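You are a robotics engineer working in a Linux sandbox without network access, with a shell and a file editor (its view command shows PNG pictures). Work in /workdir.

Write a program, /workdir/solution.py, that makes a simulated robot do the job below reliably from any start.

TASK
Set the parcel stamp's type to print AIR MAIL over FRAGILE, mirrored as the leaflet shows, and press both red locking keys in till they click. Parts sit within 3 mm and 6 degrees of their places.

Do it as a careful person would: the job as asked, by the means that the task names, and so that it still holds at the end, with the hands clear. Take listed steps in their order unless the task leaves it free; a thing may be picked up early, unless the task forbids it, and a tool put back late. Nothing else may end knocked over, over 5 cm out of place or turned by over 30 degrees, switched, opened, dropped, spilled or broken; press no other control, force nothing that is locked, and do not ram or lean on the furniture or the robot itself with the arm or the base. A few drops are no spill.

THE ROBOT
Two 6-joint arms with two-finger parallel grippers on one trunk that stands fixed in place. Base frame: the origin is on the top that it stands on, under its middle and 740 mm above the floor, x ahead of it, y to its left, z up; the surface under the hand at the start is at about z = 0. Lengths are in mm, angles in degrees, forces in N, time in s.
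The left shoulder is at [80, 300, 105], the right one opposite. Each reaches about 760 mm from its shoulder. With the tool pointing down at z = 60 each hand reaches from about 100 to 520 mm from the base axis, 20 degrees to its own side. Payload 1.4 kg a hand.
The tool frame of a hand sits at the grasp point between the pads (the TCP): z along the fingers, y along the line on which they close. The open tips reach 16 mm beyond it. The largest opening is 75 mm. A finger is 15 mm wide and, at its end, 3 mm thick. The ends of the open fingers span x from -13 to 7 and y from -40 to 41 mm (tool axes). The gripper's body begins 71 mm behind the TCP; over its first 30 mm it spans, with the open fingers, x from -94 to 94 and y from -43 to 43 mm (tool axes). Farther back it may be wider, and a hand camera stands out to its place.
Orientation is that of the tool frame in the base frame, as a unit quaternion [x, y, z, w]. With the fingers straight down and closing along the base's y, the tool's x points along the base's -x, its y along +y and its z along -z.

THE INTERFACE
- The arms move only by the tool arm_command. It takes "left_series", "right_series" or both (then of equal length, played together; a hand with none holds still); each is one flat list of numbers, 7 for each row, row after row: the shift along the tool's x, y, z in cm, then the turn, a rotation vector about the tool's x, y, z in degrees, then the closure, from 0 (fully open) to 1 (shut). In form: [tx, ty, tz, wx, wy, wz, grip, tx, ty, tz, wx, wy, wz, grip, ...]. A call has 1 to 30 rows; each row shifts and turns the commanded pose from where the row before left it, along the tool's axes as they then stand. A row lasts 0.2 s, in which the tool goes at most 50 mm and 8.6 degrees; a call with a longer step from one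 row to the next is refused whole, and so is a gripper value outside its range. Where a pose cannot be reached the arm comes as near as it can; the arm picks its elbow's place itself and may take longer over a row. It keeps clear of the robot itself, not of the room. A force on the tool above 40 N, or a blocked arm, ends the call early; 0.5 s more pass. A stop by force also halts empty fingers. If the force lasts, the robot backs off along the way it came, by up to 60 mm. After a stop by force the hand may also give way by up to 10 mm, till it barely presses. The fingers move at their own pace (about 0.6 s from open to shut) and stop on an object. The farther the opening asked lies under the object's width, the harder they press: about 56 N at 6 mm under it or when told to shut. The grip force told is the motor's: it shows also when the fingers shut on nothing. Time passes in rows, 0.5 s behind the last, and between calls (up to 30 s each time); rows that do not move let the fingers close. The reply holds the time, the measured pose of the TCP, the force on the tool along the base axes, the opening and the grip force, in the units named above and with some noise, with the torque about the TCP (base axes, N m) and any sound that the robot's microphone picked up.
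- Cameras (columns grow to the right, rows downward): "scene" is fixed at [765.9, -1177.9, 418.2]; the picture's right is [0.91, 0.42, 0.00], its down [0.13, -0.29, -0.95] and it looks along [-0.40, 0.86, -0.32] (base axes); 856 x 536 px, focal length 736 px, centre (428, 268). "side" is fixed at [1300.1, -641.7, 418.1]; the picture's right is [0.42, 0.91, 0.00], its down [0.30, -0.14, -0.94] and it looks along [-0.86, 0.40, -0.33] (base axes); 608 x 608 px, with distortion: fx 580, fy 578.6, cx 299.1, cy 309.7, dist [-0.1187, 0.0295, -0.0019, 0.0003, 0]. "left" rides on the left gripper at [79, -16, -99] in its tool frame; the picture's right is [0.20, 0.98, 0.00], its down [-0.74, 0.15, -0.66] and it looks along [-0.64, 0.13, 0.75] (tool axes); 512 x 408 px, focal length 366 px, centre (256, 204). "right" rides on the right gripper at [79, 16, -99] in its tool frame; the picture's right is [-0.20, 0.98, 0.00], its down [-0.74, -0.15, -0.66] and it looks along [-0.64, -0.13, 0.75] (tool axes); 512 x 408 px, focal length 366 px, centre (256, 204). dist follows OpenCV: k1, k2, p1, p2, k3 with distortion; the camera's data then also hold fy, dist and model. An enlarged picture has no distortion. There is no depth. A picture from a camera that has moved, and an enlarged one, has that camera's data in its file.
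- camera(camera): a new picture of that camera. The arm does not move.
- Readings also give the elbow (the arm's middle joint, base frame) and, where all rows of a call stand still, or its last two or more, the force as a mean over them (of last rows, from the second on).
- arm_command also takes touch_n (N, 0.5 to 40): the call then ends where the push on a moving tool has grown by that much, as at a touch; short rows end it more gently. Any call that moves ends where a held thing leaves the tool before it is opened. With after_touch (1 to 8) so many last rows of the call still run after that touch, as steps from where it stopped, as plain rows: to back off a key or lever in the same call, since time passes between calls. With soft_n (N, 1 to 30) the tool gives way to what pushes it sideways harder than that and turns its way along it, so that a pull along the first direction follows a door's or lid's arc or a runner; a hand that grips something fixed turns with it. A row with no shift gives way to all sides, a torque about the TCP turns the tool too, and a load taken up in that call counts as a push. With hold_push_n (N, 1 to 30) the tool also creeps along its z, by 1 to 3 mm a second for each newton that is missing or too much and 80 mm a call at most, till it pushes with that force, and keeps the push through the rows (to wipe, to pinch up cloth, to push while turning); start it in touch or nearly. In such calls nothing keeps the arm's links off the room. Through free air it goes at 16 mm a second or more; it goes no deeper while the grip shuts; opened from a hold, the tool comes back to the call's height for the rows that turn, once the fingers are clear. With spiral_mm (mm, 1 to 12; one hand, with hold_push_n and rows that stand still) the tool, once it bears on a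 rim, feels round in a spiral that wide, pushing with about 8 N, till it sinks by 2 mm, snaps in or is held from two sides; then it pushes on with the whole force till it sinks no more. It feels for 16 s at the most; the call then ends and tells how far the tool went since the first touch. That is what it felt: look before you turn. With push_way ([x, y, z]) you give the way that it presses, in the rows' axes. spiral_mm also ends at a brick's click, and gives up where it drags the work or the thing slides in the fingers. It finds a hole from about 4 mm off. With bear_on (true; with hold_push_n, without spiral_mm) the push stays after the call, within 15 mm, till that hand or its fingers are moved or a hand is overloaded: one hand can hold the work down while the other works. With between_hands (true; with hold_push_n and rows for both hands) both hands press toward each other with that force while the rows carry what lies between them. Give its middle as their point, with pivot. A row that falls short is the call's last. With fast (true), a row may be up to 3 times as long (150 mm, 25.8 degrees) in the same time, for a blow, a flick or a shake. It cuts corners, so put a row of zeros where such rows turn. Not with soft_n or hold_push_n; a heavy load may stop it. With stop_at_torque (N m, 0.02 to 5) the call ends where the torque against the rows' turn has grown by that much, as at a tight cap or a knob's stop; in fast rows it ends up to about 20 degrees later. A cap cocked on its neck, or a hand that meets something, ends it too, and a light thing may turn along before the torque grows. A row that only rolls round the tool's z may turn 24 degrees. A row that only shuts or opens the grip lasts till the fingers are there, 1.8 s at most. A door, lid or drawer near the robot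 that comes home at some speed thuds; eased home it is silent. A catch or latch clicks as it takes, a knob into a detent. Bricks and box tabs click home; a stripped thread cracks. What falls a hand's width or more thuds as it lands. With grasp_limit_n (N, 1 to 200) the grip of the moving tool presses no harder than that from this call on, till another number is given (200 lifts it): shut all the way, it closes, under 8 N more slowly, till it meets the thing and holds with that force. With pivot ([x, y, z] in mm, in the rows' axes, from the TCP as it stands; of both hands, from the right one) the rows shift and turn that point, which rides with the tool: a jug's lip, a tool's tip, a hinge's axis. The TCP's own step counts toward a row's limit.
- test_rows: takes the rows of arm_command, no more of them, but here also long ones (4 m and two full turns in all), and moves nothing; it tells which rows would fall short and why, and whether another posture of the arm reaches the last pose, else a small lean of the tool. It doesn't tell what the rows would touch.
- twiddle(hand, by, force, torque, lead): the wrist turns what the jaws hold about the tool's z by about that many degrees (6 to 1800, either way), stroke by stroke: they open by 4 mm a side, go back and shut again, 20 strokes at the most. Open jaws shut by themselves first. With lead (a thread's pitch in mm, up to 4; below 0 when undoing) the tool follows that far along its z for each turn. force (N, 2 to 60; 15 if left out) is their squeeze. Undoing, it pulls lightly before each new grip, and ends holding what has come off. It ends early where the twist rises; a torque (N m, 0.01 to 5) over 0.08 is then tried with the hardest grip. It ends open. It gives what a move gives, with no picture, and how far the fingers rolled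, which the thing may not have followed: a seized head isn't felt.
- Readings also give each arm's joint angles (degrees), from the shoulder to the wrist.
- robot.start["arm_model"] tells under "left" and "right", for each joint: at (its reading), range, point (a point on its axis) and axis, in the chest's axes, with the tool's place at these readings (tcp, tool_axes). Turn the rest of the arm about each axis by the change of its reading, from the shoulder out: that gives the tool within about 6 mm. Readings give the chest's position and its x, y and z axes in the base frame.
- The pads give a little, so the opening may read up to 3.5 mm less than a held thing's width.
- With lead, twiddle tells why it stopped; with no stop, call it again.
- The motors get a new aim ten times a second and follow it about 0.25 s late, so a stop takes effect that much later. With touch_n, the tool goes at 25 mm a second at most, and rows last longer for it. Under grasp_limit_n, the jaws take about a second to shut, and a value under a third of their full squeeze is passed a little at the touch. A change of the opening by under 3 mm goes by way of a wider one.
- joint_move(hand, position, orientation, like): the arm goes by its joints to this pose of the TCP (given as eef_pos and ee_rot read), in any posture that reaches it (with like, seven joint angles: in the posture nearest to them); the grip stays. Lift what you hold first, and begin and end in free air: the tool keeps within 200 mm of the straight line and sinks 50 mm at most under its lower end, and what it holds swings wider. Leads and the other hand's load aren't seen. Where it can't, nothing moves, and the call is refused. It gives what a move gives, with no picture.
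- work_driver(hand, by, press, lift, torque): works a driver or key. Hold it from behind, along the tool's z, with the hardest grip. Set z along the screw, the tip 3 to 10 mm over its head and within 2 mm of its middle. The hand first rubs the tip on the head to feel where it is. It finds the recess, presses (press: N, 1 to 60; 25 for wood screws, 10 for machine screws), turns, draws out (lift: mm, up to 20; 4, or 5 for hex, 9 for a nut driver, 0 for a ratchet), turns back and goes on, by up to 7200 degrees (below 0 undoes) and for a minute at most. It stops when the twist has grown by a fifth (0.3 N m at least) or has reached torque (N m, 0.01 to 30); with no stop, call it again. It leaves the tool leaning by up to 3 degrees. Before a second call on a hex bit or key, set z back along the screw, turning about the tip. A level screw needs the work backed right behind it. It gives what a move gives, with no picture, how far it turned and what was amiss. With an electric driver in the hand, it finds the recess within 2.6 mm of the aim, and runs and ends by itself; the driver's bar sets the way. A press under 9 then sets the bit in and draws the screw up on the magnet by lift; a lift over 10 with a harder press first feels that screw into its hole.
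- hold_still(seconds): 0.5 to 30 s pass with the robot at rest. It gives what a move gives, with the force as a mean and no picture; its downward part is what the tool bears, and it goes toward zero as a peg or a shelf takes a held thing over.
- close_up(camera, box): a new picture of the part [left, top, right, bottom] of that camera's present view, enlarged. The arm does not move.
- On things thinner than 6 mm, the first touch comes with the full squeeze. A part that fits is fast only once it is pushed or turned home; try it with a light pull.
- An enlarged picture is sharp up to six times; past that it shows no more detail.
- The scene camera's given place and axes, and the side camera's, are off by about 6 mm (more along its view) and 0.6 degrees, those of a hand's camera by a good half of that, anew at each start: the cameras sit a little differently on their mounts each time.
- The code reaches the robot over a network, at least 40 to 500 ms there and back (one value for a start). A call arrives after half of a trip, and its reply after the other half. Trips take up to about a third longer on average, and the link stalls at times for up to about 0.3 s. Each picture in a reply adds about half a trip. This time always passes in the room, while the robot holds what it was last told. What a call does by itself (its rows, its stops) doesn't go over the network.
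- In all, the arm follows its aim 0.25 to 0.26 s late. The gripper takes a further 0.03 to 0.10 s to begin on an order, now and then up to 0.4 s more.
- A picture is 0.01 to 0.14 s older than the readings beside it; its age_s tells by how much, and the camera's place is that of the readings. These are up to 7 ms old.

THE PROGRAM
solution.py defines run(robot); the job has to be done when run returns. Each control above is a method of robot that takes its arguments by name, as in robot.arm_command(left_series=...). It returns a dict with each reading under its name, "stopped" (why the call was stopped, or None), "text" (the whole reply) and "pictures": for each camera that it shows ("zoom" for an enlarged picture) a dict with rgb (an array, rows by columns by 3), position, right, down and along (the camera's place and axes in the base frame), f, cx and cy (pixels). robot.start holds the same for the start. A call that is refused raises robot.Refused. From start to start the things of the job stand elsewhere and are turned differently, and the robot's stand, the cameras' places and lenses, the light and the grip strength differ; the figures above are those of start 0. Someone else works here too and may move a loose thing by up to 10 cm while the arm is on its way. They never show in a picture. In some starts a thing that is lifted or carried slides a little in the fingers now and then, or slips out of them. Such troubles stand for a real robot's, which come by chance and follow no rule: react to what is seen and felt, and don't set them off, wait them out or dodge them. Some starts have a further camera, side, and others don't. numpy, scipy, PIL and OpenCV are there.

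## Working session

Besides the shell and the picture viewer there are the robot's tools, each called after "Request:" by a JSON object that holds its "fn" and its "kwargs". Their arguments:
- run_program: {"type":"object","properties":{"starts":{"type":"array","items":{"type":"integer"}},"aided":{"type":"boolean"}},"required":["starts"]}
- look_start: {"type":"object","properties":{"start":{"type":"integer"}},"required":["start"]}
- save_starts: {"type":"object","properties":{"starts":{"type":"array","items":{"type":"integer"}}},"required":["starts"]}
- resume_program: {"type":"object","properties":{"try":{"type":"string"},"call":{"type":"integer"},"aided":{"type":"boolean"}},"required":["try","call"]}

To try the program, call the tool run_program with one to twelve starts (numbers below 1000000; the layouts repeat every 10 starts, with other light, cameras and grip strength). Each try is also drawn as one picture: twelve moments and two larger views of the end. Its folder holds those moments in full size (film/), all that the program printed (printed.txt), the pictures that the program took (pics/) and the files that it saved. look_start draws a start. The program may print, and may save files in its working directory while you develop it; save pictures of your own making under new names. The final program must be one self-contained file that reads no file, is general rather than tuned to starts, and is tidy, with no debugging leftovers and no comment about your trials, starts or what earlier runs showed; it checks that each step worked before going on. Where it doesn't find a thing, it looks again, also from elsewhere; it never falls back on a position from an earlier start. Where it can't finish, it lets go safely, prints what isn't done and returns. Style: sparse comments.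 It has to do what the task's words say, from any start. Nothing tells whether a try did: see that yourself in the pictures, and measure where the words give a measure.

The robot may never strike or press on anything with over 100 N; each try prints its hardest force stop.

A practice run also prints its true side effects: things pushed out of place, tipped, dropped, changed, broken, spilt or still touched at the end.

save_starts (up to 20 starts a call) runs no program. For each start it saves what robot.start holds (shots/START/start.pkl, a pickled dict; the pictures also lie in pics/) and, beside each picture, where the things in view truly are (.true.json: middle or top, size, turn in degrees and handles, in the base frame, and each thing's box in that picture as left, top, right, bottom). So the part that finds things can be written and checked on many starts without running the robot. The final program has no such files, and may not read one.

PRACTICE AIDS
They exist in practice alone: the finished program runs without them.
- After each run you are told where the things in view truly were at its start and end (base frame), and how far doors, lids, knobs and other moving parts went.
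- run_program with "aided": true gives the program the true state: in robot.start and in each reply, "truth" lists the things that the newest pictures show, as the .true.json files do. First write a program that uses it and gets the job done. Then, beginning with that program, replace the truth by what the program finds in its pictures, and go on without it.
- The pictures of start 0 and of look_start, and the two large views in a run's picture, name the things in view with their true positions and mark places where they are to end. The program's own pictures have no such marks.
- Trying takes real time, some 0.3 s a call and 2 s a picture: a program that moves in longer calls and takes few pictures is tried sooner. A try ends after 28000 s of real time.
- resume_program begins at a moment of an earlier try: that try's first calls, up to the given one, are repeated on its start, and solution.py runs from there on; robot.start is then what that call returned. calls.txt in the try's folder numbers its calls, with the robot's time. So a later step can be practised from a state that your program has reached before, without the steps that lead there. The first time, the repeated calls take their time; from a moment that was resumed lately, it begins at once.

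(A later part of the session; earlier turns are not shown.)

```bash
cd /workdir; cat src/p1*.py src/p2*.py src/p3*.py src/p4*.py
```

```text
"""Sets a parcel stamp's type to AIR MAIL over FRAGILE and locks both rows, with the right arm."""
import copy
import itertools
import math

import cv2
import numpy as np
from scipy.optimize import least_squares
from scipy.spatial.transform import Rotation

norm = np.linalg.norm


# ---------------------------------------------------------------- geometry

def rot(vector):
    return cv2.Rodrigues(np.radians(np.asarray(vector, float)))[0]


def rotvec(R):
    return np.degrees(Rotation.from_matrix(R[:3, :3]).as_rotvec())


def rx(a):
    c, s = math.cos(math.radians(a)), math.sin(math.radians(a))
    return np.array([[1, 0, 0], [0, c, -s], [0, s, c]])


def ry(a):
    c, s = math.cos(math.radians(a)), math.sin(math.radians(a))
    return np.array([[c, 0, s], [0, 1, 0], [-s, 0, c]])


def rz(a):
    c, s = math.cos(math.radians(a)), math.sin(math.radians(a))
    return np.array([[c, -s, 0], [s, c, 0], [0, 0, 1]])


def pose(R=np.eye(3), p=(0, 0, 0)):
    T = np.eye(4)
    T[:3, :3], T[:3, 3] = R, p
    return T


def shift(x=0, y=0, z=0):
    return pose(p=(x, y, z))


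def inv(T):
    return pose(T[:3, :3].T, -T[:3, :3].T @ T[:3, 3])


def apply(T, points):
    return np.asarray(points, float) @ T[:3, :3].T + T[:3, 3]


def gap(A, B):
    """Distance and angle between two poses."""
    return norm(A[:3, 3] - B[:3, 3]), norm(rotvec(A[:3, :3].T @ B[:3, :3]))


def heading(v):
    return math.degrees(math.atan2(v[1], v[0]))


def wrap(angle, period=360):
    return (angle + period / 2) % period - period / 2


def corners(lo, hi):
    return np.array(list(itertools.product(*zip(lo, hi))), float)


# ---------------------------------------------------------------- the right arm's build

BASE = np.array([60., -300, 105])
LOW = np.array([-148., -88, 30, -88, 2, -118])  # the elbow is straight at 13.8, and unsteady near that
HIGH = np.array([173., 118, 175, 88, 178, 118])
DOWN = np.diag([-1., 1, -1])
UPPER_ARM, FOREARM, WRIST_DROP = 264, np.array([245., 0, 60]), 74
WRIST_TO_TCP = np.array([44, 0, 166.3])
FULL_OPENING = 75


def chain(q):
    """The tool's pose, and a point on each joint's axis with that axis."""
    yaw = rz(q[0])
    shoulder = BASE + 20 * yaw[:, 0]
    elbow = shoulder + yaw @ ry(q[1])[:, 2] * UPPER_ARM
    knuckle = elbow + yaw @ ry(q[1] + q[2] - 90) @ FOREARM
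    pitch = yaw @ ry(q[1] + q[2] + q[3] - 180)
    wrist = knuckle - WRIST_DROP * pitch[:, 2]
    R = pitch @ rx(90 - q[4]) @ rz(-q[5]) @ DOWN
    points = np.array([BASE, shoulder, elbow, knuckle, wrist, wrist])
    axes = np.array([yaw[:, 2], yaw[:, 1], yaw[:, 1], yaw[:, 1], -pitch[:, 0], R[:, 2]])
    return pose(R, wrist + R @ WRIST_TO_TCP), points, axes


def fk(q):
    return chain(q)[0]


def ik(T):
    """Joint angles for a pose; one out of reach gives angles out of range."""
    wrist = T[:3, 3] - T[:3, :3] @ WRIST_TO_TCP - BASE
    q0 = heading(wrist)
    R = rz(-q0) @ T[:3, :3] @ DOWN
    pitch = math.atan2(R[0, 2], R[2, 2])
    r = math.hypot(*wrist[:2]) - 20 + WRIST_DROP * math.sin(pitch)
    z = wrist[2] + WRIST_DROP * math.cos(pitch)

    def angle(a, b, opposite):
        return math.degrees(math.acos(min(1, max(-1, (a * a + b * b - opposite ** 2) / (2 * a * b)))))

    span, forearm = math.hypot(r, z), math.hypot(*FOREARM)
    q1 = heading((z, r)) - angle(UPPER_ARM, span, forearm)
    q2 = 180 - angle(UPPER_ARM, forearm, span) + heading(FOREARM[::2])
    lean = math.degrees(math.asin(min(1, max(-1, R[1, 2]))))
    return np.array([q0, q1, q2, math.degrees(pitch) + 180 - q1 - q2, 90 + lean, -heading((R[1, 1], R[1, 0]))])


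def polar(azimuth, radius, height, tilt=0, roll=0):
    """A tool pose about the arm's base; a positive tilt points the fingers outward."""
    turn = rz(azimuth)
    return pose(turn @ ry(-tilt) @ DOWN @ rz(roll), turn[:, 0] * radius + (*BASE[:2], height))


def finger_hulls(opening):
    tip = [(7, 0, 16), (7, 3, 16), (-4, 0, 16), (-4, 3, 16), (7, 0, -15), (7, 9, -15), (-33, 0, -15), (-33, 4, -15)]
    root = [(7, 0, -15), (7, 9, -15), (-33, 0, -15), (7, 0, -60), (7, 24, -45), (7, 27, -60),
            (-52, 0, -35), (-52, 12, -35), (-94, 0, -51), (-94, 25, -60)]
    return [(np.array(hull) + (0, opening / 2, 0)) * (1, side, 1) for hull in (tip, root) for side in (-1, 1)]


# ---------------------------------------------------------------- pictures and edge fitting

def camera_pose(picture):
    return pose(np.column_stack([picture[k] for k in ("right", "down", "along")]), picture["position"])


def sample(image, uv):
    flat = uv.reshape(-1, 2).astype(np.float32)
    grid = np.vstack([flat, np.zeros((-len(flat) % 1024, 2), np.float32)]).reshape(-1, 1024, 2)
    values = cv2.remap(image, grid, None, cv2.INTER_LINEAR).reshape(-1, *image.shape[2:])
    return values[:len(flat)].reshape(uv.shape[:-1] + image.shape[2:])


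class View:
    """A picture of the hand's camera; T is the camera's pose and `free` marks what nothing known hides."""

    def __init__(self, picture, opening):
        self.f, self.c = picture["f"], np.array([picture["cx"], picture["cy"]]) - .5
        self.told = self.T = camera_pose(picture)
        self.opening = opening
        self.log = np.log(cv2.GaussianBlur(picture["rgb"].astype(np.float32), (0, 0), .8) + 10)
        self.free = np.ones(self.log.shape[:2], np.uint8)
        self.screen = None  # boxes that may stand before what is fitted

    @property
    def eye(self):
        return self.T[:3, 3]

    def project(self, points):
        d = (points - self.eye) @ self.T[:3, :3]
        return self.c + self.f * d[..., :2] / np.maximum(d[..., 2:], 1)

    def on_level(self, uv, z):
        uv = (np.asarray(uv, float) - self.c) / self.f
        ray = np.concatenate([uv, np.ones_like(uv[..., :1])], -1) @ self.T[:3, :3].T
        return self.eye + ray * (z - self.eye[2]) / np.minimum(ray[..., 2:], -1e-3)

    def scale(self, point):
        """Pixels per mm at a point."""
        return self.f / max(1, (point - self.eye) @ self.T[:3, 2])

    def outline(self, points, grow=0):
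        """The mask of the convex hull of some points, grown by so many pixels."""
        mask = np.zeros_like(self.free)
        depth = (points - self.eye) @ self.T[:3, 2] - 10
        ahead, behind = points[depth > 0], points[depth <= 0]
        if len(ahead):
            share = (depth[depth > 0, None] / (depth[depth > 0, None] - depth[depth <= 0]))[..., None]
            cut = (ahead[:, None] + share * (behind - ahead[:, None])).reshape(-1, 3)
            hull = cv2.convexHull(self.project(np.vstack([ahead, cut])).round().astype(np.int32))
            cv2.fillPoly(mask, [hull], 1)
            if grow >= 1:
                cv2.polylines(mask, [hull], True, 1, int(2 * grow))
        return mask

    def hide(self, points, grow=0):
        self.free = self.free & (1 - self.outline(points, grow))

    def sees(self, points):
        return sample(self.free.astype(np.float32), self.project(points)) > .99

    def tint(self, white):
        """Redness, yellowness and brightness of each pixel, against the table's."""
        r, g, b = np.moveaxis(self.log - white, -1, 0)
        return r - g, g - b, g


def dots(edges, step):
    """Points along edges (start, end, way to the darker side if known), with their directions and dark sides."""
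    span = edges[:, 1] - edges[:, 0]
    counts = np.maximum(1, np.round(norm(span, axis=1) / step)).astype(int)
    index = np.repeat(np.arange(len(edges)), counts)
    share = np.concatenate([(np.arange(n) + .5) / n for n in counts])
    along = span / norm(span, axis=1, keepdims=True)
    return edges[index, 0] + share[:, None] * span[index], along[index], edges[index, 2]


def edge_normals(view, points, along, dark):
    uv = view.project(points)
    tangent = view.project(points + along) - uv
    normal = tangent[..., ::-1] * (1, -1) / (norm(tangent, axis=-1, keepdims=True) + 1e-9)
    return uv, normal, np.sign(((view.project(points + dark) - uv) * normal).sum(-1))


class EdgeMap:
    """How well a picture supports edges of given directions, within `slack` pixels."""

    def __init__(self, view, channel, slack, faint=.025):
        self.view = view
        gx, gy = (cv2.GaussianBlur(cv2.Sobel(channel, cv2.CV_32F, i, 1 - i) / 8, (0, 0), .7) for i in (1, 0))
        size = np.sqrt(gx ** 2 + gy ** 2 + faint ** 2)
        gx, gy = gx / size * view.free, gy / size * view.free
        kernel = np.ones((int(slack) | 1,) * 2, np.uint8)
        maps = [np.maximum(math.cos(a) * gx + math.sin(a) * gy, 0) ** 8 for a in np.arange(24) * math.pi / 12]
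        self.maps = np.array([cv2.GaussianBlur(cv2.dilate(m, kernel), (0, 0), slack / 2) for m in maps])

    def support(self, points, along, dark):
        uv, normal, sign = edge_normals(self.view, points, along, dark)
        way = np.round(np.arctan2(normal[..., 1], normal[..., 0]) * 12 / math.pi).astype(int) % 24
        last = np.array(self.view.free.shape[::-1]) - 1
        x, y = np.moveaxis(np.clip(uv.round(), 0, last).astype(int), -1, 0)
        seen = (self.view.free[y, x] > 0) & (x > 0) & (y > 0) & (x < last[0]) & (y < last[1])
        strength = np.maximum(self.maps[way, y, x] * (sign <= 0), self.maps[(way + 12) % 24, y, x] * (sign >= 0))
        return strength * seen, seen


def find_edges(view, points, along, dark, reach, colour=None):
    """For each model point: the nearest good edge across it, its normal, its weight, and whether it is in sight.

    With a colour map, an edge that has a dark side is one where that colour ends, whatever the brightness does."""
    uv, normal, sign = edge_normals(view, points, along, dark)
    steps = np.arange(-math.ceil(reach) - 1, math.ceil(reach) + 1.1, .5)
    tangent = normal[:, ::-1] * (-1, 1)
    strip = (uv[:, None, None] + steps[:, None, None] * normal[:, None, None]
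             + np.linspace(-3, 3, 5)[:, None] * tangent[:, None, None])
    profile = sample(view.log, strip).mean(2)
    seen = sample(view.free.astype(np.float32), strip).min(2) > .99
    change = profile[:, 2:] - profile[:, :-2]
    rise = change.sum(2)
    if colour is not None:
        rise = np.gradient(sample(colour, strip).mean(2), axis=1)[:, 1:-1] + .01 * sign[:, None]
        change[sign != 0] = 2.5 * (change - change.mean(2, keepdims=True))[sign != 0]
    size = norm(change, axis=2) * (seen[:, 2:] & seen[:, :-2])
    left, mid, right, steps = size[:, :-2], size[:, 1:-1], size[:, 2:], steps[2:-2]
    peak = (mid >= left) & (mid > right) & (left * right > 0) & (rise[:, 1:-1] * sign[:, None] <= 0)
    best = (peak * mid / (mid + .1) * np.exp(-(steps / reach) ** 2)).argmax(1)
    left, mid, right, peak = (a[np.arange(len(best)), best] for a in (left, mid, right, peak))
    offset = steps[best] + peak * .25 * (right - left) / np.maximum(2 * mid - left - right, 1e-6)
    seen = seen[:, seen.shape[1] // 2]
    if view.screen:
        seen = seen & ~view.screen.screens(view.eye, points)
    return uv + offset[:, None] * normal, normal, seen * peak * mid ** 2 / (mid ** 2 + .035 ** 2), seen


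class Fit:
    """Moves a model's pose T until its edges lie on a picture's. `doubt` is how far T may be off (mm, degrees)."""

    def __init__(self, view, T, model, reaches, step, doubt, axes=np.eye(3), near=1., colour=None):
        self.view, prior = view, T
        frame = np.kron(np.eye(2), axes)
        stiffness = frame @ np.diag(1 / np.square(doubt)) @ frame.T
        for reach in reaches:
            local, along, dark = dots(model(apply(inv(T), view.eye)), step)
            found, normal, weight, seen = find_edges(
                view, apply(T, local), along @ T[:3, :3].T, dark @ T[:3, :3].T, reach, colour)
            for _ in range(3):
                points = apply(T, local)
                uv = view.project(points)
                miss = ((found - uv) * normal).sum(1)
                slope = np.stack([((view.project(points + e) - uv) * normal).sum(1) for e in np.eye(3) / 100], 1) * 100
                J = np.hstack([slope, np.radians(np.cross(points - T[:3, 3], slope))])
                trust = weight / (near ** 2 * (1 + (miss / (.3 * reach + .2)) ** 2) ** 2)
                self.information = J.T @ (J * trust[:, None])
                move = np.linalg.solve(self.information + stiffness, J.T @ (trust * miss) + stiffness @ twist(T, prior))
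                T = pose(rot(move[3:]) @ T[:3, :3], T[:3, 3] + move[:3])
        self.T, self.along, self.seen = T, along, seen
        self.hits = weight * (abs(miss) < near)

    def quality(self, which=True):
        return (self.hits * which).sum() / max(1, (self.seen & which).sum())


def twist(A, B):
    return np.r_[B[:3, 3] - A[:3, 3], rotvec(B[:3, :3] @ A[:3, :3].T)]


def table_colour(views):
    """The commonest colour that is not wood."""
    pixels = np.vstack([view.log[view.free > 0][::23] for view in views])
    redness = pixels[:, 0] - pixels[:, 2]
    return np.median(pixels[redness < np.percentile(redness, 20) + .25], 0)


# ---------------------------------------------------------------- the stamp and the leaflet

# The stamp's frame lies in the middle of its top: x along the rows, y toward the long row.
STAMP_TOP, STAMP_HALF = 76, (85.3, 40)
CHANNEL_DEPTH, CHANNEL_WIDTH = 8, 20.8
CHAMFERS = (2, 1.2)  # of the middle rail and the outer ones
CHANNELS = ((20, 72.6), (-20, 64.4))  # middle line, half length
STAMP_BOXES = (((-85.5, -40, -20), (85.5, 40, 0)), ((-99, -53, -STAMP_TOP), (99, 53, -10)))
LEAFLET_HALF, LEAFLET_HEIGHT, LEAFLET_LEAN = 210, 300, 60
UNKNOWN = (0, 0, 0)


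def stamp_edges(eye):
    (length, width), edges = STAMP_HALF, []
    for s in (-1, 1):
        edges += [((-length, s * width, 0), (length, s * width, 0), UNKNOWN),
                  ((s * length, -width, 0), (s * length, width, 0), UNKNOWN)]
        for middle, half in CHANNELS:
            y = middle + s * CHANNEL_WIDTH / 2
            for a, b, inward in np.array([((-half, y, 0), (half, y, 0), (0, -s, 0)),
                                          ((s * half, middle - 9, 0), (s * half, middle + 9, 0), (-s, 0, 0))]):
                edges.append((a, b, inward))
                if (eye - a) @ inward > .25 * eye[2]:
                    trim, floor = 3 * (b - a) / norm(b - a), (0, 0, -CHANNEL_DEPTH)
                    edges.append((a + trim + floor, b - trim + floor, -inward))
    return np.array(edges, float)


def rail_edges(eye):
    """The stamp as it shows from close by, where the chamfers of its rails stand out."""
    (length, width), edges = STAMP_HALF, []
    walls = [(middle + s * CHANNEL_WIDTH / 2, -s, half) for middle, half in CHANNELS for s in (-1, 1)]
    for y, way, half in walls + [(s * width, s, length) for s in (-1, 1)]:
        chamfer = CHAMFERS[abs(y) > 20]
        lines = [(y - way * chamfer, 0, way)]
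        if (eye[1] - y) * way > -.6 * eye[2]:
            lines.append((y, -chamfer, way * ((eye[1] - y) * way > 0 and half < length)))
        edges += [((-half, y, z), (half, y, z), (0, dark, 0)) for y, z, dark in lines]
    ends = stamp_edges(eye)
    return np.vstack([edges, ends[ends[:, 0, 0] == ends[:, 1, 0]]])


def fit_rails(view, T):
    """The best close fit of the stamp near a pose."""
    px = view.scale(view.on_level(np.array(view.free.shape[::-1]) / 2, STAMP_TOP))
    fits = [Fit(view, T @ shift(0, y, z), rail_edges, [max(2, px * mm) for mm in (1.5, 1, .7, .5)], 2.5,
                (2, 2, 1.5, .2, .2, .6), T[:3, :3], max(1, .25 * px))
            for y, z in itertools.product((0, -1.6, 1.6, -3.2, 3.2), (0, -3, 3))]
    return max(fits, key=lambda fit: fit.hits.sum())


def stamp_merit(fit):
    across = abs(fit.along[:, 1]) > .5
    return ((fit.hits - .4 * fit.seen) * (1 + 2 * across)).sum()


def fully_seen(fit):
    across = abs(fit.along[:, 1]) > .5
    return fit.quality() > .65 and fit.quality(across) > .7 and fit.seen.mean() > .6 and fit.seen[across].mean() > .5


def wood_patch(view, white):
    """Pixels of the largest dark brown patch."""
    red, yellow, _ = view.tint(white)
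    wood = ((red > .2) & (red < .9) & (yellow > 0) & (yellow < red)).astype(np.uint8) & view.free
    count, labels, stats, _ = cv2.connectedComponentsWithStats(cv2.morphologyEx(wood, cv2.MORPH_OPEN, np.ones((5, 5))))
    if count < 2:
        return np.zeros((0, 2), int)
    return np.argwhere(labels == 1 + stats[1:, cv2.CC_STAT_AREA].argmax())[:, ::-1]


def grain_heading(view, patch):
    """The heading of the edges in a patch on the stamp's top, modulo 90 degrees."""
    gx, gy = (cv2.Sobel(view.log[..., 1], cv2.CV_32F, i, 1 - i)[patch[:, 1], patch[:, 0]] for i in (1, 0))
    size = np.hypot(gx, gy) + 1e-6
    way = view.on_level(patch + np.c_[-gy, gx] / size[:, None], STAMP_TOP) - view.on_level(patch, STAMP_TOP)
    return np.degrees(np.angle(np.minimum(size, .5) ** 2 @ np.exp(4j * np.arctan2(way[:, 1], way[:, 0])))) / 4


def search_stamp(view, guesses, span):
    """The best fit of the empty stamp within `span` mm of some guessed poses."""
    support, tries = EdgeMap(view, view.log.sum(2) * .6, 5).support, []
    grid = np.array(list(itertools.product(np.arange(-span, span + 1, 3.5), np.arange(-span, span + 1, 3.), [0])))
    for T in guesses:
        points, along, dark = (a @ T[:3, :3].T for a in dots(stamp_edges(apply(inv(T), view.eye)), 14))
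        for farther in (.93, .965, 1, 1.035, 1.07):
            places = view.eye + (apply(T, grid) - view.eye) * farther
            strength, seen = support(places[:, None] + points, along, dark)
            score = (strength - .3 * seen).sum(1)
            tries.append((score.max(), pose(T[:3, :3], places[score.argmax()])))
    tries.sort(key=lambda t: -t[0])
    fits = [Fit(view, T, stamp_edges, (8, 6, 4, 3, 2, 2), 4, [30] * 3 + [10] * 3) for _, T in tries[:2 + len(guesses)]]
    return max(fits, key=stamp_merit)


def leaflet_corners():
    """In the frame at the middle of its lower edge, x along that edge and y away from the reader."""
    up = rx(LEAFLET_LEAN)[:, 1] * LEAFLET_HEIGHT
    return np.array([(s * LEAFLET_HALF, 0, 2) + h * up for s, h in ((-1, 0), (1, 0), (1, 1), (-1, 1))])


def search_leaflet(views, stamp):
    """The leaflet's pose and the share of its outline that the pictures confirm."""
    a, b, c, d = leaflet_corners()
    outline = np.array([(a, b, (0, -1, 0)), (b, c, (1, 0, 0)), (c, d, UNKNOWN), (d, a, (-1, 0, 0))], float)
    maps = [EdgeMap(view, view.log[..., 0], 5, .02) for view in views]

    def rate(poses, edges):
        poses = np.array(poses)
        turned = [np.einsum("hij,nj->hni", poses[:, :3, :3], part) for part in dots(edges, 20)]
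        turned[0] += poses[:, None, :3, 3]
        strength, seen = np.sum([m.support(*turned) for m in maps], 0).sum(2)
        return strength - .25 * seen, strength / np.maximum(seen, 30)

    ground = stamp @ shift(z=-STAMP_TOP)
    lines = [ground @ pose(rz(turn)) @ shift(y=depth) for turn in np.arange(-36, 37, 1.5) for depth in range(80, 420, 4)]
    score, _ = rate(lines, outline[:1])
    poses = [lines[i] @ shift(x) for i in np.argsort(-score)[:25] for x in range(-320, 321, 4)]
    score, _ = rate(poses, outline)
    poses = [poses[score.argmax()] @ pose(rz(turn), (x, y, 0))
             for turn in (-1, -.5, 0, .5, 1) for x in range(-6, 7, 2) for y in range(-4, 5, 2)]
    score, share = rate(poses, outline)
    return poses[score.argmax()], share[score.argmax()]


# ---------------------------------------------------------------- from the arm's readings to its true pose

def finger_tips(views):
    """Pixels of the two fingertips, from many pictures in which only the fingers stay dark; None if unclear."""
    lightest = np.exp(np.percentile([view.log[..., 0] for view in views], 85, axis=0))
    dark = lightest < .6 * np.median(lightest[300:340, 100:150]) + .4 * np.median(lightest[:90])
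    labels = cv2.connectedComponents(dark.astype(np.uint8))[1]
    tips = []
    for (left, right), root in (((110, 210), (320, 130)), ((320, 410), (300, 450))):
        rows, columns = np.nonzero(labels[:, left:right] == labels[root])
        if not dark[root] or not 100 < rows.min() < 210:
            return None
        top = rows <= rows.min() + 4
        tips.append((left + columns[top].mean(), rows[top].mean()))
    return np.array(tips)


class Calibration:
    """The joints' offsets, the camera's seat on the hand, and the stamp's place."""

    SPREAD = np.array([3] * 5 + [.35] * 3 + [2.5] * 3)

    def __init__(self, told_mount):
        self.told_mount = told_mount
        self.adopt(np.zeros(len(self.SPREAD)))

    def adopt(self, x):
        self.x, self.offsets = x, np.r_[0, x[:5]]
        self.mount = self.told_mount @ pose(rot(x[5:8]), x[8:11])

    def true(self, told):
        return fk(ik(told) + self.offsets)

    def camera(self, view):
        return self.true(view.told @ inv(self.told_mount)) @ self.mount

    def solve(self, fits, tips=None):
        """Adjusts itself to fits of the stamp from many postures; gives the stamp's pose and each fit's misfit."""
        floor = np.diag(np.square([.5] * 3 + [.15] * 3))
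        weights = [np.linalg.inv(np.linalg.cholesky(np.linalg.inv(fit.information) / 4 + floor)) for fit in fits]
        angles = [ik(fit.view.told @ inv(self.told_mount)) for fit in fits]
        view = fits[0].view

        def stamp_of(x):
            return pose(rz(x[-1]), (x[-3], x[-2], STAMP_TOP))

        def misfits(x):
            self.adopt(x[:-3])
            misses = [weight @ twist(fit.T, fit.view.T @ inv(fk(q + self.offsets) @ self.mount) @ stamp_of(x))
                      for fit, weight, q in zip(fits, weights, angles)]
            if tips is not None:
                points = [(5.2, .8 + side * (view.opening / 2 + 2), 15.3) for side in (-1, 1)]
                misses.append((view.project(apply(view.T @ inv(self.mount), points)) - tips).ravel() / .7)
            return np.concatenate(misses + [x[:-3] / self.SPREAD])

        first = self.camera(view) @ inv(view.T) @ fits[0].T
        start = np.r_[self.x, first[:2, 3], heading(first[:, 0])]
        x = least_squares(misfits, start, loss="soft_l1", f_scale=2, max_nfev=30, ftol=1e-4).x
        return stamp_of(x), norm(misfits(x)[:6 * len(fits)].reshape(-1, 6), axis=1)
```

```bash
cd /workdir; cat src/p5*.py src/p6*.py src/p7*.py
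```

```text
# ---------------------------------------------------------------- type blocks and keys

# A part's frame lies in the middle of its body: x along the row, y toward its letter's head, z out of its face.
KEY, BLANK = "key", "blank"
TYPE_SIZE, KEY_SIZE, LETTER_RISE = np.array([16., 20, 21]), np.array([14., 20, 20]), 2
HALO = .1  # a part's colour seems to reach this far beyond it
BEVEL, PLATE = [(-.3, 0), (0, -.3)], [(0, -.3), (-.35, .35)]  # profiles of edges
TYPE_FOOT, KEY_FOOT = [(-1, 0), (0, -1.5)], [(-1.4, 0), (0, -2.3)]
SPINE, BOWL = [(1, -1), (1, 1)], [(1, 1), (-.2, 1), (-.8, .78), (-1, .45), (-.8, .13), (-.2, -.05), (1, -.05)]
STROKES = {  # mirrored, as on the type; T, Y and P are spares
    "A": [[(-1.04, -1), (0, 1), (1.04, -1)], [(-.7, -.38), (.7, -.38)]],
    "E": [[(-.92, 1), (.92, 1), (.92, -1), (-.92, -1)], [(.92, 0), (-.5, 0)]],
    "F": [[(-.92, 1), (.92, 1), (.92, -1)], [(.92, 0), (-.5, 0)]],
    "G": [[(-.9, .52), (-.55, .87), (0, 1), (.55, .87), (.93, .45), (1.04, 0), (.93, -.45), (.55, -.87), (0, -1),
           (-.55, -.87), (-.95, -.5), (-.95, -.12), (-.1, -.12)]],
    "I": [[(0, -1), (0, 1)]],
    "L": [[(-.92, -1), (.92, -1), (.92, 1)]],
    "M": [[(1.16, -1), (1.16, 1), (0, -.4), (-1.16, 1), (-1.16, -1)]],
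    "P": [SPINE, BOWL],
    "R": [SPINE, BOWL, [(0, -.05), (-1, -1)]],
    "T": [[(0, -1), (0, 1)], [(-1.1, 1), (1.1, 1)]],
    "Y": [[(0, -1), (0, 0)], [(-1.05, 1), (0, 0), (1.05, 1)]]}
LETTER_HALF, STROKE_WIDTH = np.array([4.5, 6.6]), 2


def size_of(kind):
    return KEY_SIZE if kind == KEY else TYPE_SIZE


def face_corners(size, axis, side):
    return np.roll([(side, -1, -1), (side, 1, -1), (side, 1, 1), (side, -1, 1)], axis, 1) * size / 2


def facing_sides(size, eye, least=0.):
    return [(axis, side) for axis in range(3) for side in (-1, 1) if side * eye[axis] - size[axis] / 2 > least * norm(eye)]


def foot_of(size):
    return KEY_FOOT if size is KEY_SIZE else TYPE_FOOT


def cuboid_edges(size, lettered):
    profiles = {(2, -1): foot_of(size), (2, 1): PLATE if lettered else BEVEL}

    def edges(eye):
        wide, found = facing_sides(size, eye, .08 if size is KEY_SIZE else 0), []  # a key's gloss hides grazed faces
        for first, second in itertools.combinations(itertools.product(range(3), (-1, 1)), 2):
            (a, s), (b, t), shown = first, second, [first in wide, second in wide]
            if a == b or not any(shown):
                continue
            across = np.eye(3)[[a, b]] * [[s], [t]]
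            corner = across.sum(0) * (size / 2 + HALO)
            sight = across @ (eye - corner) / norm(across @ (eye - corner))
            profile = np.array(profiles.get(second, BEVEL))
            outward = sight[::-1] * np.where(shown, -1, 1)
            offset, bare = profile[(profile @ outward).argmax()], across[1 - shown.index(True)]
            if lettered and second == (2, 1) and shown[1]:
                if sight[0] < -.55:
                    continue  # the letter stands out over this edge
                offset, bare = ((-.3, 0), across[1]) if sight[0] > .15 else (offset, UNKNOWN)
            elif all(shown):
                if abs(sight).min() < .2 or second == (2, -1):
                    continue
                offset, bare = profile.mean(0), UNKNOWN
            along = np.eye(3)[3 - a - b] * (size / 2 - 1.5)
            found.append((corner + offset @ across - along, corner + offset @ across + along, bare))
        return np.array(found, float)
    return edges


def part_colours(view, white):
    """How much each pixel looks like a block's bare side, and like a key."""
    red, yellow, _ = view.tint(white)
    tan = np.clip((yellow - .07) / .08, 0, 1) * np.clip((.6 * yellow + .08 - red) / .06, 0, 1)
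    return tan, np.clip((red - abs(yellow) - .3) / .15, 0, 1)


def turned_faces(faces, turn):
    return {(int(abs(turn[axis]).argmax()), int(side * turn[axis].sum())) for axis, side in faces}


class Part:
    """A block or key. `kind` is None for a block that has shown no letter; `bare` holds the faces seen without one."""

    def __init__(self, kind, T):
        self.kind, self.T, self.bare = kind, T, set()
        self.setbacks = self.looks = 0

    @property
    def size(self):
        return size_of(self.kind)

    @property
    def place(self):
        return self.T[:3, 3]

    @property
    def bottom(self):
        return self.place[2] - abs(self.T[2, :3]) @ self.size / 2

    def at(self, T):
        return Part(self.kind, T)

    def box(self):
        return self.T, -self.size / 2, self.size / 2 + (0, 0, 0 if self.kind in (KEY, BLANK) else LETTER_RISE)

    def corners(self):
        return apply(self.T, corners(*self.box()[1:]))

    def frames(self):
        """The poses in which the part is just the same."""
        return [self.T @ pose(rz(turn)) for turn in ((0, 180) if self.kind in (KEY, BLANK, "I") else (0,))]

    def unseen_faces(self):
        """The normals of the faces that may still bear a letter, the most upward first."""
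        faces = [side * self.T[:3, axis] for axis in (1, 2) for side in (-1, 1) if (axis, side) not in self.bare]
        return np.array(sorted(faces, key=lambda normal: -normal[2])).reshape(-1, 3)

    def face_toward(self, way):
        """Takes that side for its face which looks most nearly this way."""
        turn = max((rx(roll).round() for roll in (0, 90, 180, 270)), key=lambda R: way @ self.T[:3, :3] @ R[:, 2])
        self.T, self.bare = self.T @ pose(turn), turned_faces(self.bare, turn)

    def adopt(self, reading):
        """Takes over a new reading, and keeps what is known of hidden faces if it lies as before."""
        turn = (reading.T[:3, :3].T @ self.T[:3, :3]).round()
        same = abs(turn[0, 0]) == 1 and norm(turn @ turn.T - np.eye(3)) < .1
        shown = turned_faces(reading.bare, turn)
        if reading.kind is None and same and (self.kind in (None, BLANK) or (2, 1) not in shown):
            self.T, self.bare = reading.T @ pose(turn), self.bare | shown
        else:
            self.kind, self.T, self.bare = reading.kind, reading.T, reading.bare


def paint(canvas, uv, value):
    cv2.fillConvexPoly(canvas, (uv * 16).round().astype(np.int32), value, shift=4)


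def colour_pattern(uv_of, shape, size, eye, lettered):
    """Weights that reward a part's colour on its bare faces and count it against the letter's face and the rim."""
    pattern = np.zeros(shape, np.float32)
    paint(pattern, cv2.convexHull(uv_of(corners(-size / 2 - 1.5, size / 2 + 1.5)).astype(np.float32))[:, 0], -.5)
    for face in facing_sides(size, eye):
        paint(pattern, uv_of(face_corners(size, *face)), -1 if lettered and face == (2, 1) else 2)
    return pattern


def rough_poses(view, colour, seed, level, is_key, reach):
    """Poses (with whether a letter shows) of a part resting at some level near a point, by its colour alone."""
    size, fine, half = size_of(KEY if is_key else None), 1.7, 36
    middle = view.project(seed)
    seed = view.on_level(middle, level + 10)
    ratio, span = view.scale(seed) / fine, half + int(reach * fine)
    grid = middle + np.moveaxis(np.mgrid[-span:span + 1, -span:span + 1][::-1], 0, -1) * ratio
    patch = .5 + sample(cv2.GaussianBlur((colour - .5) * view.free, (0, 0), ratio / 2), grid)
    rests = [(np.eye(3), False, 180), (ry(90), False, 90 if is_key else 180)]
    if not is_key:
        rests += [(rx(90), False, 180), (np.eye(3), True, 180), (ry(90), True, 360), (rx(90), True, 360)]
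    found = []
    for rest, lettered, period in rests:
        tries = []
        for turn in np.arange(0, period, 7.5):
            T = pose(rz(turn) @ rest, seed)
            eye = apply(inv(T), view.eye)
            if lettered and (2, 1) not in facing_sides(size, eye):
                continue
            pattern = colour_pattern(lambda points: half + (view.project(apply(T, points)) - middle) / ratio,
                                     (2 * half + 1,) * 2, size, eye, lettered)
            _, score, _, at = cv2.minMaxLoc(cv2.matchTemplate(patch, pattern, cv2.TM_CCORR) - float((pattern == 2).sum()))
            T[:3, 3] = view.on_level(middle + (np.array(at) + half - span) * ratio, level + abs(rest[2]) @ size / 2)
            tries.append((score, turn, T))
        tries.sort(key=lambda t: -t[0])
        others = [t for t in tries if abs(wrap(t[1] - tries[0][1], period)) > 25]
        found += [(score, T, lettered) for score, _, T in tries[:1] + others[:1]]
    best = max(score for score, _, _ in found)
    return [(T, lettered) for score, T, lettered in found if score > max(0, .7 * best - 30)]


def colour_match(view, colour, T, size, lettered):
    pattern = colour_pattern(lambda points: view.project(apply(T, points)), colour.shape, size,
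                             apply(inv(T), view.eye), lettered) * view.free
    bare = (pattern == 2).sum()
    return ((pattern * colour).sum() - bare) / (bare + 15 * view.scale(T[:3, 3]) ** 2)


def spill(view, colour, T, size):
    """How much of a part's colour lies in a ring around it."""
    points, px = apply(T, corners(-size / 2, size / 2)), view.scale(T[:3, 3])
    ring = (view.outline(points, 6 * px) - view.outline(points, 2 * px)) * view.free
    return (colour * ring).sum() / max(1, ring.sum())


def face_picture(view, T):
    """The brightness of a block's face at the letter's height, four pixels to the mm, x to the right and y up."""
    y, x = np.mgrid[9.5:-9.6:-.25, -7.5:7.6:.25]
    return sample(view.log[..., 1], view.project(apply(T, np.dstack([x, y, 0 * x + TYPE_SIZE[2] / 2 + LETTER_RISE / 2]))))


def fit_cuboid(view, colour, T, size, lettered, doubt=(8, 8, 5, .6, .6, 8), axes=np.eye(3)):
    px = view.scale(T[:3, 3])
    return Fit(view, T, cuboid_edges(size, lettered), [max(2.5, px * mm) for mm in (2.5, 1.6, 1.1, .8, .7)], 1.2,
               doubt, axes, max(1, .3 * px), cv2.GaussianBlur(colour, (0, 0), 1.5))


def read_letter(view, T):
    """The letter on a block's face and the block's pose with y toward the letter's head; None if unclear."""
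    face = np.exp(face_picture(view, T))
    eye = apply(inv(T), view.eye) - (0, 0, TYPE_SIZE[2] / 2)
    sweep = np.clip(eye[:2] / max(eye[2], 1), -3, 3) * LETTER_RISE / 2
    readings = []
    for letter, strokes in STROKES.items():
        for way in (1,) if letter == "I" else (1, -1):
            drawn = np.ones((71, 55), np.float32)
            for stroke, along in itertools.product(strokes, np.linspace(-1, 1, 5)):
                uv = (way * np.array(stroke) * LETTER_HALF + along * sweep) * (4, -4) + (27, 35)
                cv2.polylines(drawn, [(uv * 16).round().astype(np.int32)], False, 0, int(4 * STROKE_WIDTH), shift=4)
            match = cv2.matchTemplate(face, cv2.GaussianBlur(drawn, (0, 0), 1.2), cv2.TM_CCOEFF_NORMED).max()
            readings.append((match, letter, way))
    (best, letter, way), (second, _, _) = sorted(readings)[:-3:-1]
    ink, ground = np.percentile(face[8:-8, 8:-8], (8, 92))
    in_sight = view.sees(apply(T, face_corners(TYPE_SIZE * (.7, .8, 1), 2, 1))).all() and eye[2] > .35 * norm(eye)
    if in_sight and best > .78 and best - second > .05 and ink < .6 * ground:
        return letter, T @ pose(rz(90 - 90 * way))
    return None


def read_part(view, white, seed, level, is_key, reach=12):
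    """The part that best explains a close-up near a point, or None."""
    colour, size = part_colours(view, white)[is_key], size_of(KEY if is_key else None)
    best, found = 1.15, None
    for T, lettered in rough_poses(view, colour, seed, level, is_key, reach):
        fit = fit_cuboid(view, colour, T, size, lettered)
        if fit.quality() < .8 and level > 3:  # it may rest on a rib or a rail
            tilted = fit_cuboid(view, colour, T, size, lettered, (8, 8, 5, 8, 8, 8))
            fit = tilted if tilted.quality() > max(.75, fit.quality() + .15) else fit
        letter = read_letter(view, fit.T) if lettered else None
        score = fit.quality() + colour_match(view, colour, fit.T, size, lettered) + (.25 if letter else -.1 * lettered)
        if score > best and fit.seen.mean() > .6 and (letter or fit.quality() - spill(view, colour, fit.T, size) > .55):
            best, found = score, Part(*letter or (KEY if is_key else None, fit.T))
            for face in facing_sides(size, apply(inv(found.T), view.eye), .25):
                points = apply(found.T, face_corners(size - 4 * (1 - np.eye(3)[face[0]]), *face))
                points = np.vstack([points, (points + points.mean(0)) / 2, points.mean(0)])
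                if (sample(colour * view.free, view.project(points)) > .5).mean() > .8:
                    found.bare.add(face)
    return found


def fit_held(view, white, part):
    """The pose of a part between the fingers, in the tool's frame, and how well that explains the picture."""
    colour, lettered, best = part_colours(view, white)[part.kind == KEY], part.kind in STROKES, (0, part.T)
    axes = view.hand[:3, :3] @ ry(heading(-view.hand[2, 2::-2]))  # z the way in which it may have slid
    clear = copy.copy(view)
    clear.free = np.ones_like(view.free)
    clear.screen = Boxes([(view.hand @ shift(y=side * (view.opening / 2 + 5)), (-33, -5.3, -60), (7.3, 5.3, 17))
                          for side in (-1, 1)])
    for slide, pitch in sorted(itertools.product((0, -4, 4, -8, 8), (0, -16, 16)), key=np.count_nonzero):
        T = shift(*slide * axes[:, 2]) @ view.hand @ pose(ry(pitch) @ part.T[:3, :3], part.place * (1, 0, 1))
        fit = fit_cuboid(clear, colour, T, part.size, lettered, (.8, .5, 5, .3, 2, .3), axes)
        score = fit.quality() + colour_match(view, colour, fit.T, part.size, lettered)
        if score > best[0] + .02:
            best = score, inv(view.hand) @ fit.T
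        if score > 1.65:
            break
    return best[::-1]


# ---------------------------------------------------------------- keeping clear of things

def hand_balls(opening):
    """Balls (x, y, z, radius) in the tool's frame that stand for the hand."""
    balls = []
    for z in (16, 12, 8, 4, 0, -5, -10, -16, -23, -30, -37, -44, -51):
        back = np.interp(z, (-51, -46, -35, 16), (-94, -70, -52, -4))
        thick = np.interp(z, (-45, -15, 0, 16), (25, 10, 6, 3))
        for x in np.linspace(back, 7, 4 if z > -10 else 6):
            balls += [(x, side * (opening / 2 + out), z, 0) for side in (-1, 1) for out in (0, thick)]
    wide = max(43, opening / 2 + 28)
    balls += [(x, y, -72, 12) for x in np.linspace(-85, -2, 6) for y in np.linspace(9 - wide, wide - 9, 6)]
    balls += [(-44, 0, z, 31) for z in (-100, -125)] + [(86, 17, -109, 19)]
    balls += [(x, x / 5, -112, 9) for x in (0, 15, 30, 45, 60)]
    return np.array(balls, float)


def arm_balls(points, axes):
    elbow, knuckle, wrist = points[2:5]
    balls = [(*(elbow + t * (knuckle - elbow)), 48) for t in np.linspace(0, 1, 7)]
    return np.array(balls + [(*(wrist - d * axes[4]), 38) for d in (-10, 20, 50)])


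class Boxes:
    """Things in the way, each as (pose, low corner, high corner)."""

    def __init__(self, boxes, floor=0.):
        self.boxes, self.floor = boxes, floor
        frames = np.array([inv(T @ pose(p=np.add(lo, hi) / 2)) for T, lo, hi in boxes])
        self.turns, self.shifts = frames[:, :3, :3].transpose(0, 2, 1), frames[:, None, :3, 3]
        self.halves = np.array([np.subtract(hi, lo) / 2 for _, lo, hi in boxes])[:, None]

    def distance(self, points):
        beyond = abs(points @ self.turns + self.shifts) - self.halves
        return (norm(np.maximum(beyond, 0), axis=2) + np.minimum(beyond.max(2), 0)).min(0)

    def screens(self, eye, points):
        """Which of the points are hidden from the eye."""
        start = eye[None] @ self.turns + self.shifts
        way = points @ self.turns + self.shifts - start + 1e-9
        a, b = (-self.halves - start) / way, (self.halves - start) / way
        enter, leave = np.minimum(a, b).max(2), np.maximum(a, b).min(2)
        return ((enter < leave) & (enter < 1) & (leave > 0)).any(0)

    def clearance(self, q, balls):
        """The room left at these joint angles, in mm; the bulky parts must keep 4 mm more than the fingertips."""
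        T, points, axes = chain(q)
        hand = np.c_[apply(T, balls[:, :3]), balls[:, 3] + np.interp(balls[:, 2], (-50, -10), (4, 0))]
        every = np.vstack([hand, arm_balls(points, axes)])
        upper_arm = points[1] + np.outer(np.linspace(0, 1, 9), points[2] - points[1])
        own = (norm(hand[:, None, :3] - upper_arm, axis=2).min(1) - hand[:, 3]).min() - 35
        return min(own, (np.minimum(self.distance(every[:, :3]), every[:, 2] - self.floor) - every[:, 3]).min())


def robot_boxes():
    boxes = [(shift(), (-51, -51, 0), (51, 51, 55)), (pose(ry(-13)), (-32, -32, 0), (32, 32, 480)),
             (shift(60, 300), (-70, -110, 60), (70, 280, 450))]
    for side in (-300, 300):
        boxes += [(shift(60, side), (-36, -100, 0), (36, 100, 20)), (shift(60, side), (-38, -38, 0), (38, 38, 75))]
    return boxes


def leaflet_boxes(T, half=LEAFLET_HALF):
    return [(T @ pose(rx(LEAFLET_LEAN)), (-half - 3, -2, -8), (half + 3, LEAFLET_HEIGHT + 5, 3)),
            (T, (-.75 * half, 65, 0), (.75 * half, 200, 110))]


def joint_steps(a, b, mm=40, degrees=7.5):
    """Joint angles from a to b, so close together that the tool can go from each to the next in one row."""
    count = max(1, math.ceil(abs(b - a).max() / degrees))
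    while True:
        steps = np.linspace(a, b, count + 1)
        poses = [fk(q) for q in steps]
        worst = (np.array([gap(A, B) for A, B in zip(poses, poses[1:])]) / (mm, degrees)).max()
        if worst <= 1:
            return list(steps[1:])
        count = math.ceil(count * worst)


def line_steps(A, B, mm=40, degrees=7.5):
    distance, angle = gap(A, B)
    move, count = twist(A, B), max(1, math.ceil(max(distance / mm, angle / degrees) - 1e-6))
    return [pose(rot(move[3:] * t) @ A[:3, :3], A[:3, 3] + move[:3] * t) for t in np.arange(1, count + 1) / count]


# ---------------------------------------------------------------- moving and looking

class Setback(Exception):
    """A step went wrong; the job may go on after a new look."""


def closure_for(opening):
    return min(1, max(0, 1 - opening / FULL_OPENING))


def series(path, closure):
    steps = [inv(A) @ B for A, B in zip(path, path[1:])]
    return [float(x) for step in steps for x in (*(step[:3, 3] / 10), *rotvec(step), closure)]


class Arm:
    """The right arm. All poses are true ones, as far as the calibration knows."""

    def __init__(self, robot):
        self.robot, self.clicks = robot, 0
        self.note(robot.start)
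        self.calibration = Calibration(inv(self.told) @ camera_pose(robot.start["pictures"]["right"]))
        self.aim, self.closure, self.open_view = self.told, 0., None

    def note(self, reply):
        self.told = pose(Rotation.from_quat(reply["right_ee_rot"]).as_matrix(), reply["right_eef_pos"])
        self.opening, self.force = reply["right_opening"], np.array(reply["right_wrist_force"])
        self.clicks += "click" in reply.get("text", "").lower()

    @property
    def T(self):
        return self.calibration.true(self.told)

    @property
    def goal(self):
        return self.calibration.true(self.aim)

    def slack(self, T):
        """Degrees left to the nearest joint limit at a pose."""
        q = ik(T)
        told = q - self.calibration.offsets
        return min((told - LOW).min(), (HIGH - told).min(), q[2] - LOW[2])

    def aims(self, poses):
        return [fk(ik(T) - self.calibration.offsets) for T in poses]

    def allows(self, poses, opening):
        """Whether the robot would go through these poses; it keeps a wide berth from its own body."""
        path = [self.aim] + self.aims(poses[::-math.ceil(len(poses) / 30)][::-1])
        return "fall short" not in self.robot.test_rows(right_series=series(path, closure_for(opening)))["text"]

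    def play(self, poses, **options):
        """Runs through the poses, one to a row; gives the reason if the robot stopped early."""
        aims = self.aims(poses)
        aims = [step for A, B in zip([self.aim] + aims, aims) for step in line_steps(A, B, 49, 8.5)]
        for first in range(0, len(aims), 30):
            path = [self.aim] + aims[first:first + 30]
            reply = self.robot.arm_command(right_series=series(path, self.closure), **options)
            self.note(reply)
            stopped = reply["stopped"] or ("out of reach" if "out of reach" in reply["text"] else None)
            self.aim = self.told if stopped else path[-1]
            if stopped:
                return stopped
        return None

    def line(self, T, mm=40, **options):
        return self.play(line_steps(self.goal, T, mm) + [T], **options)

    def nudge(self, T, **options):
        """Moves by what is missing to a pose, which makes up for the joints' friction and sag."""
        return self.line(T @ inv(self.T) @ self.goal, **options)

    def settle(self, T, within=.5, tries=3):
        """Nudges till the pose is reached, or till something holds the hand back."""
        before = math.inf
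        for _ in range(tries):
            miss = max(gap(self.T, T))
            if miss < within or miss > max(2.5, .8 * before) or self.nudge(T):
                break
            before = miss

    def wait(self, seconds):
        self.note(self.robot.hold_still(seconds=seconds))

    def steady(self):
        """Waits while the arm may still swing; a stretched one does so for long."""
        if ik(self.T)[2] < 55:
            self.wait(2)

    def set_jaws(self, opening):
        """The opening for the rows to come."""
        self.closure = closure_for(opening)

    def jaws(self, opening):
        self.set_jaws(opening)
        self.play([self.goal] * 2)

    def park_left(self):
        start = self.robot.start
        T = pose(Rotation.from_quat(start["left_ee_rot"]).as_matrix(), np.add(start["left_eef_pos"], (0, -600, 0)))
        path = [T] + line_steps(T, polar(0, 170, 150, -5)) + [polar(a, 170, 150, -5) for a in range(8, 89, 8)]
        self.robot.arm_command(left_series=series(path, 0))

    def look(self, box=None):
        reply = self.robot.camera(camera="right") if box is None else self.robot.close_up(camera="right", box=box)
        view = self.locate(View(reply["pictures"]["right" if box is None else "zoom"], self.opening))
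        if box is None and self.opening > 70:
            self.open_view = view
        return view

    def locate(self, view):
        view.T = self.calibration.camera(view)
        view.hand = view.T @ inv(self.calibration.mount)
        view.free = np.ones_like(view.free)
        margin = view.f / 366 * (3 if self.calibration.x.any() else 14)
        for hull in finger_hulls(view.opening) + [corners((-94, -43, -84), (7, 43, -64))]:
            view.hide(apply(view.hand, hull), margin)
        return view

    def imagine(self, T):
        """The frame of the wide picture that the open hand would take at a pose."""
        view = copy.copy(self.open_view)
        view.T = T @ self.calibration.mount
        return view

    def zoom(self, point, span):
        """An enlarged picture, `span` mm high, around a point."""
        view = self.imagine(self.T)
        size = np.array(view.free.shape[::-1])
        half = size * min(.5, max(1 / 12, span * view.scale(point) / size[1] / 2))
        middle = np.clip(view.project(point) + .5, half, size - half)
        return self.look([float(x) for x in np.clip(np.r_[middle - half, middle + half], 0, np.tile(size, 2))])
```

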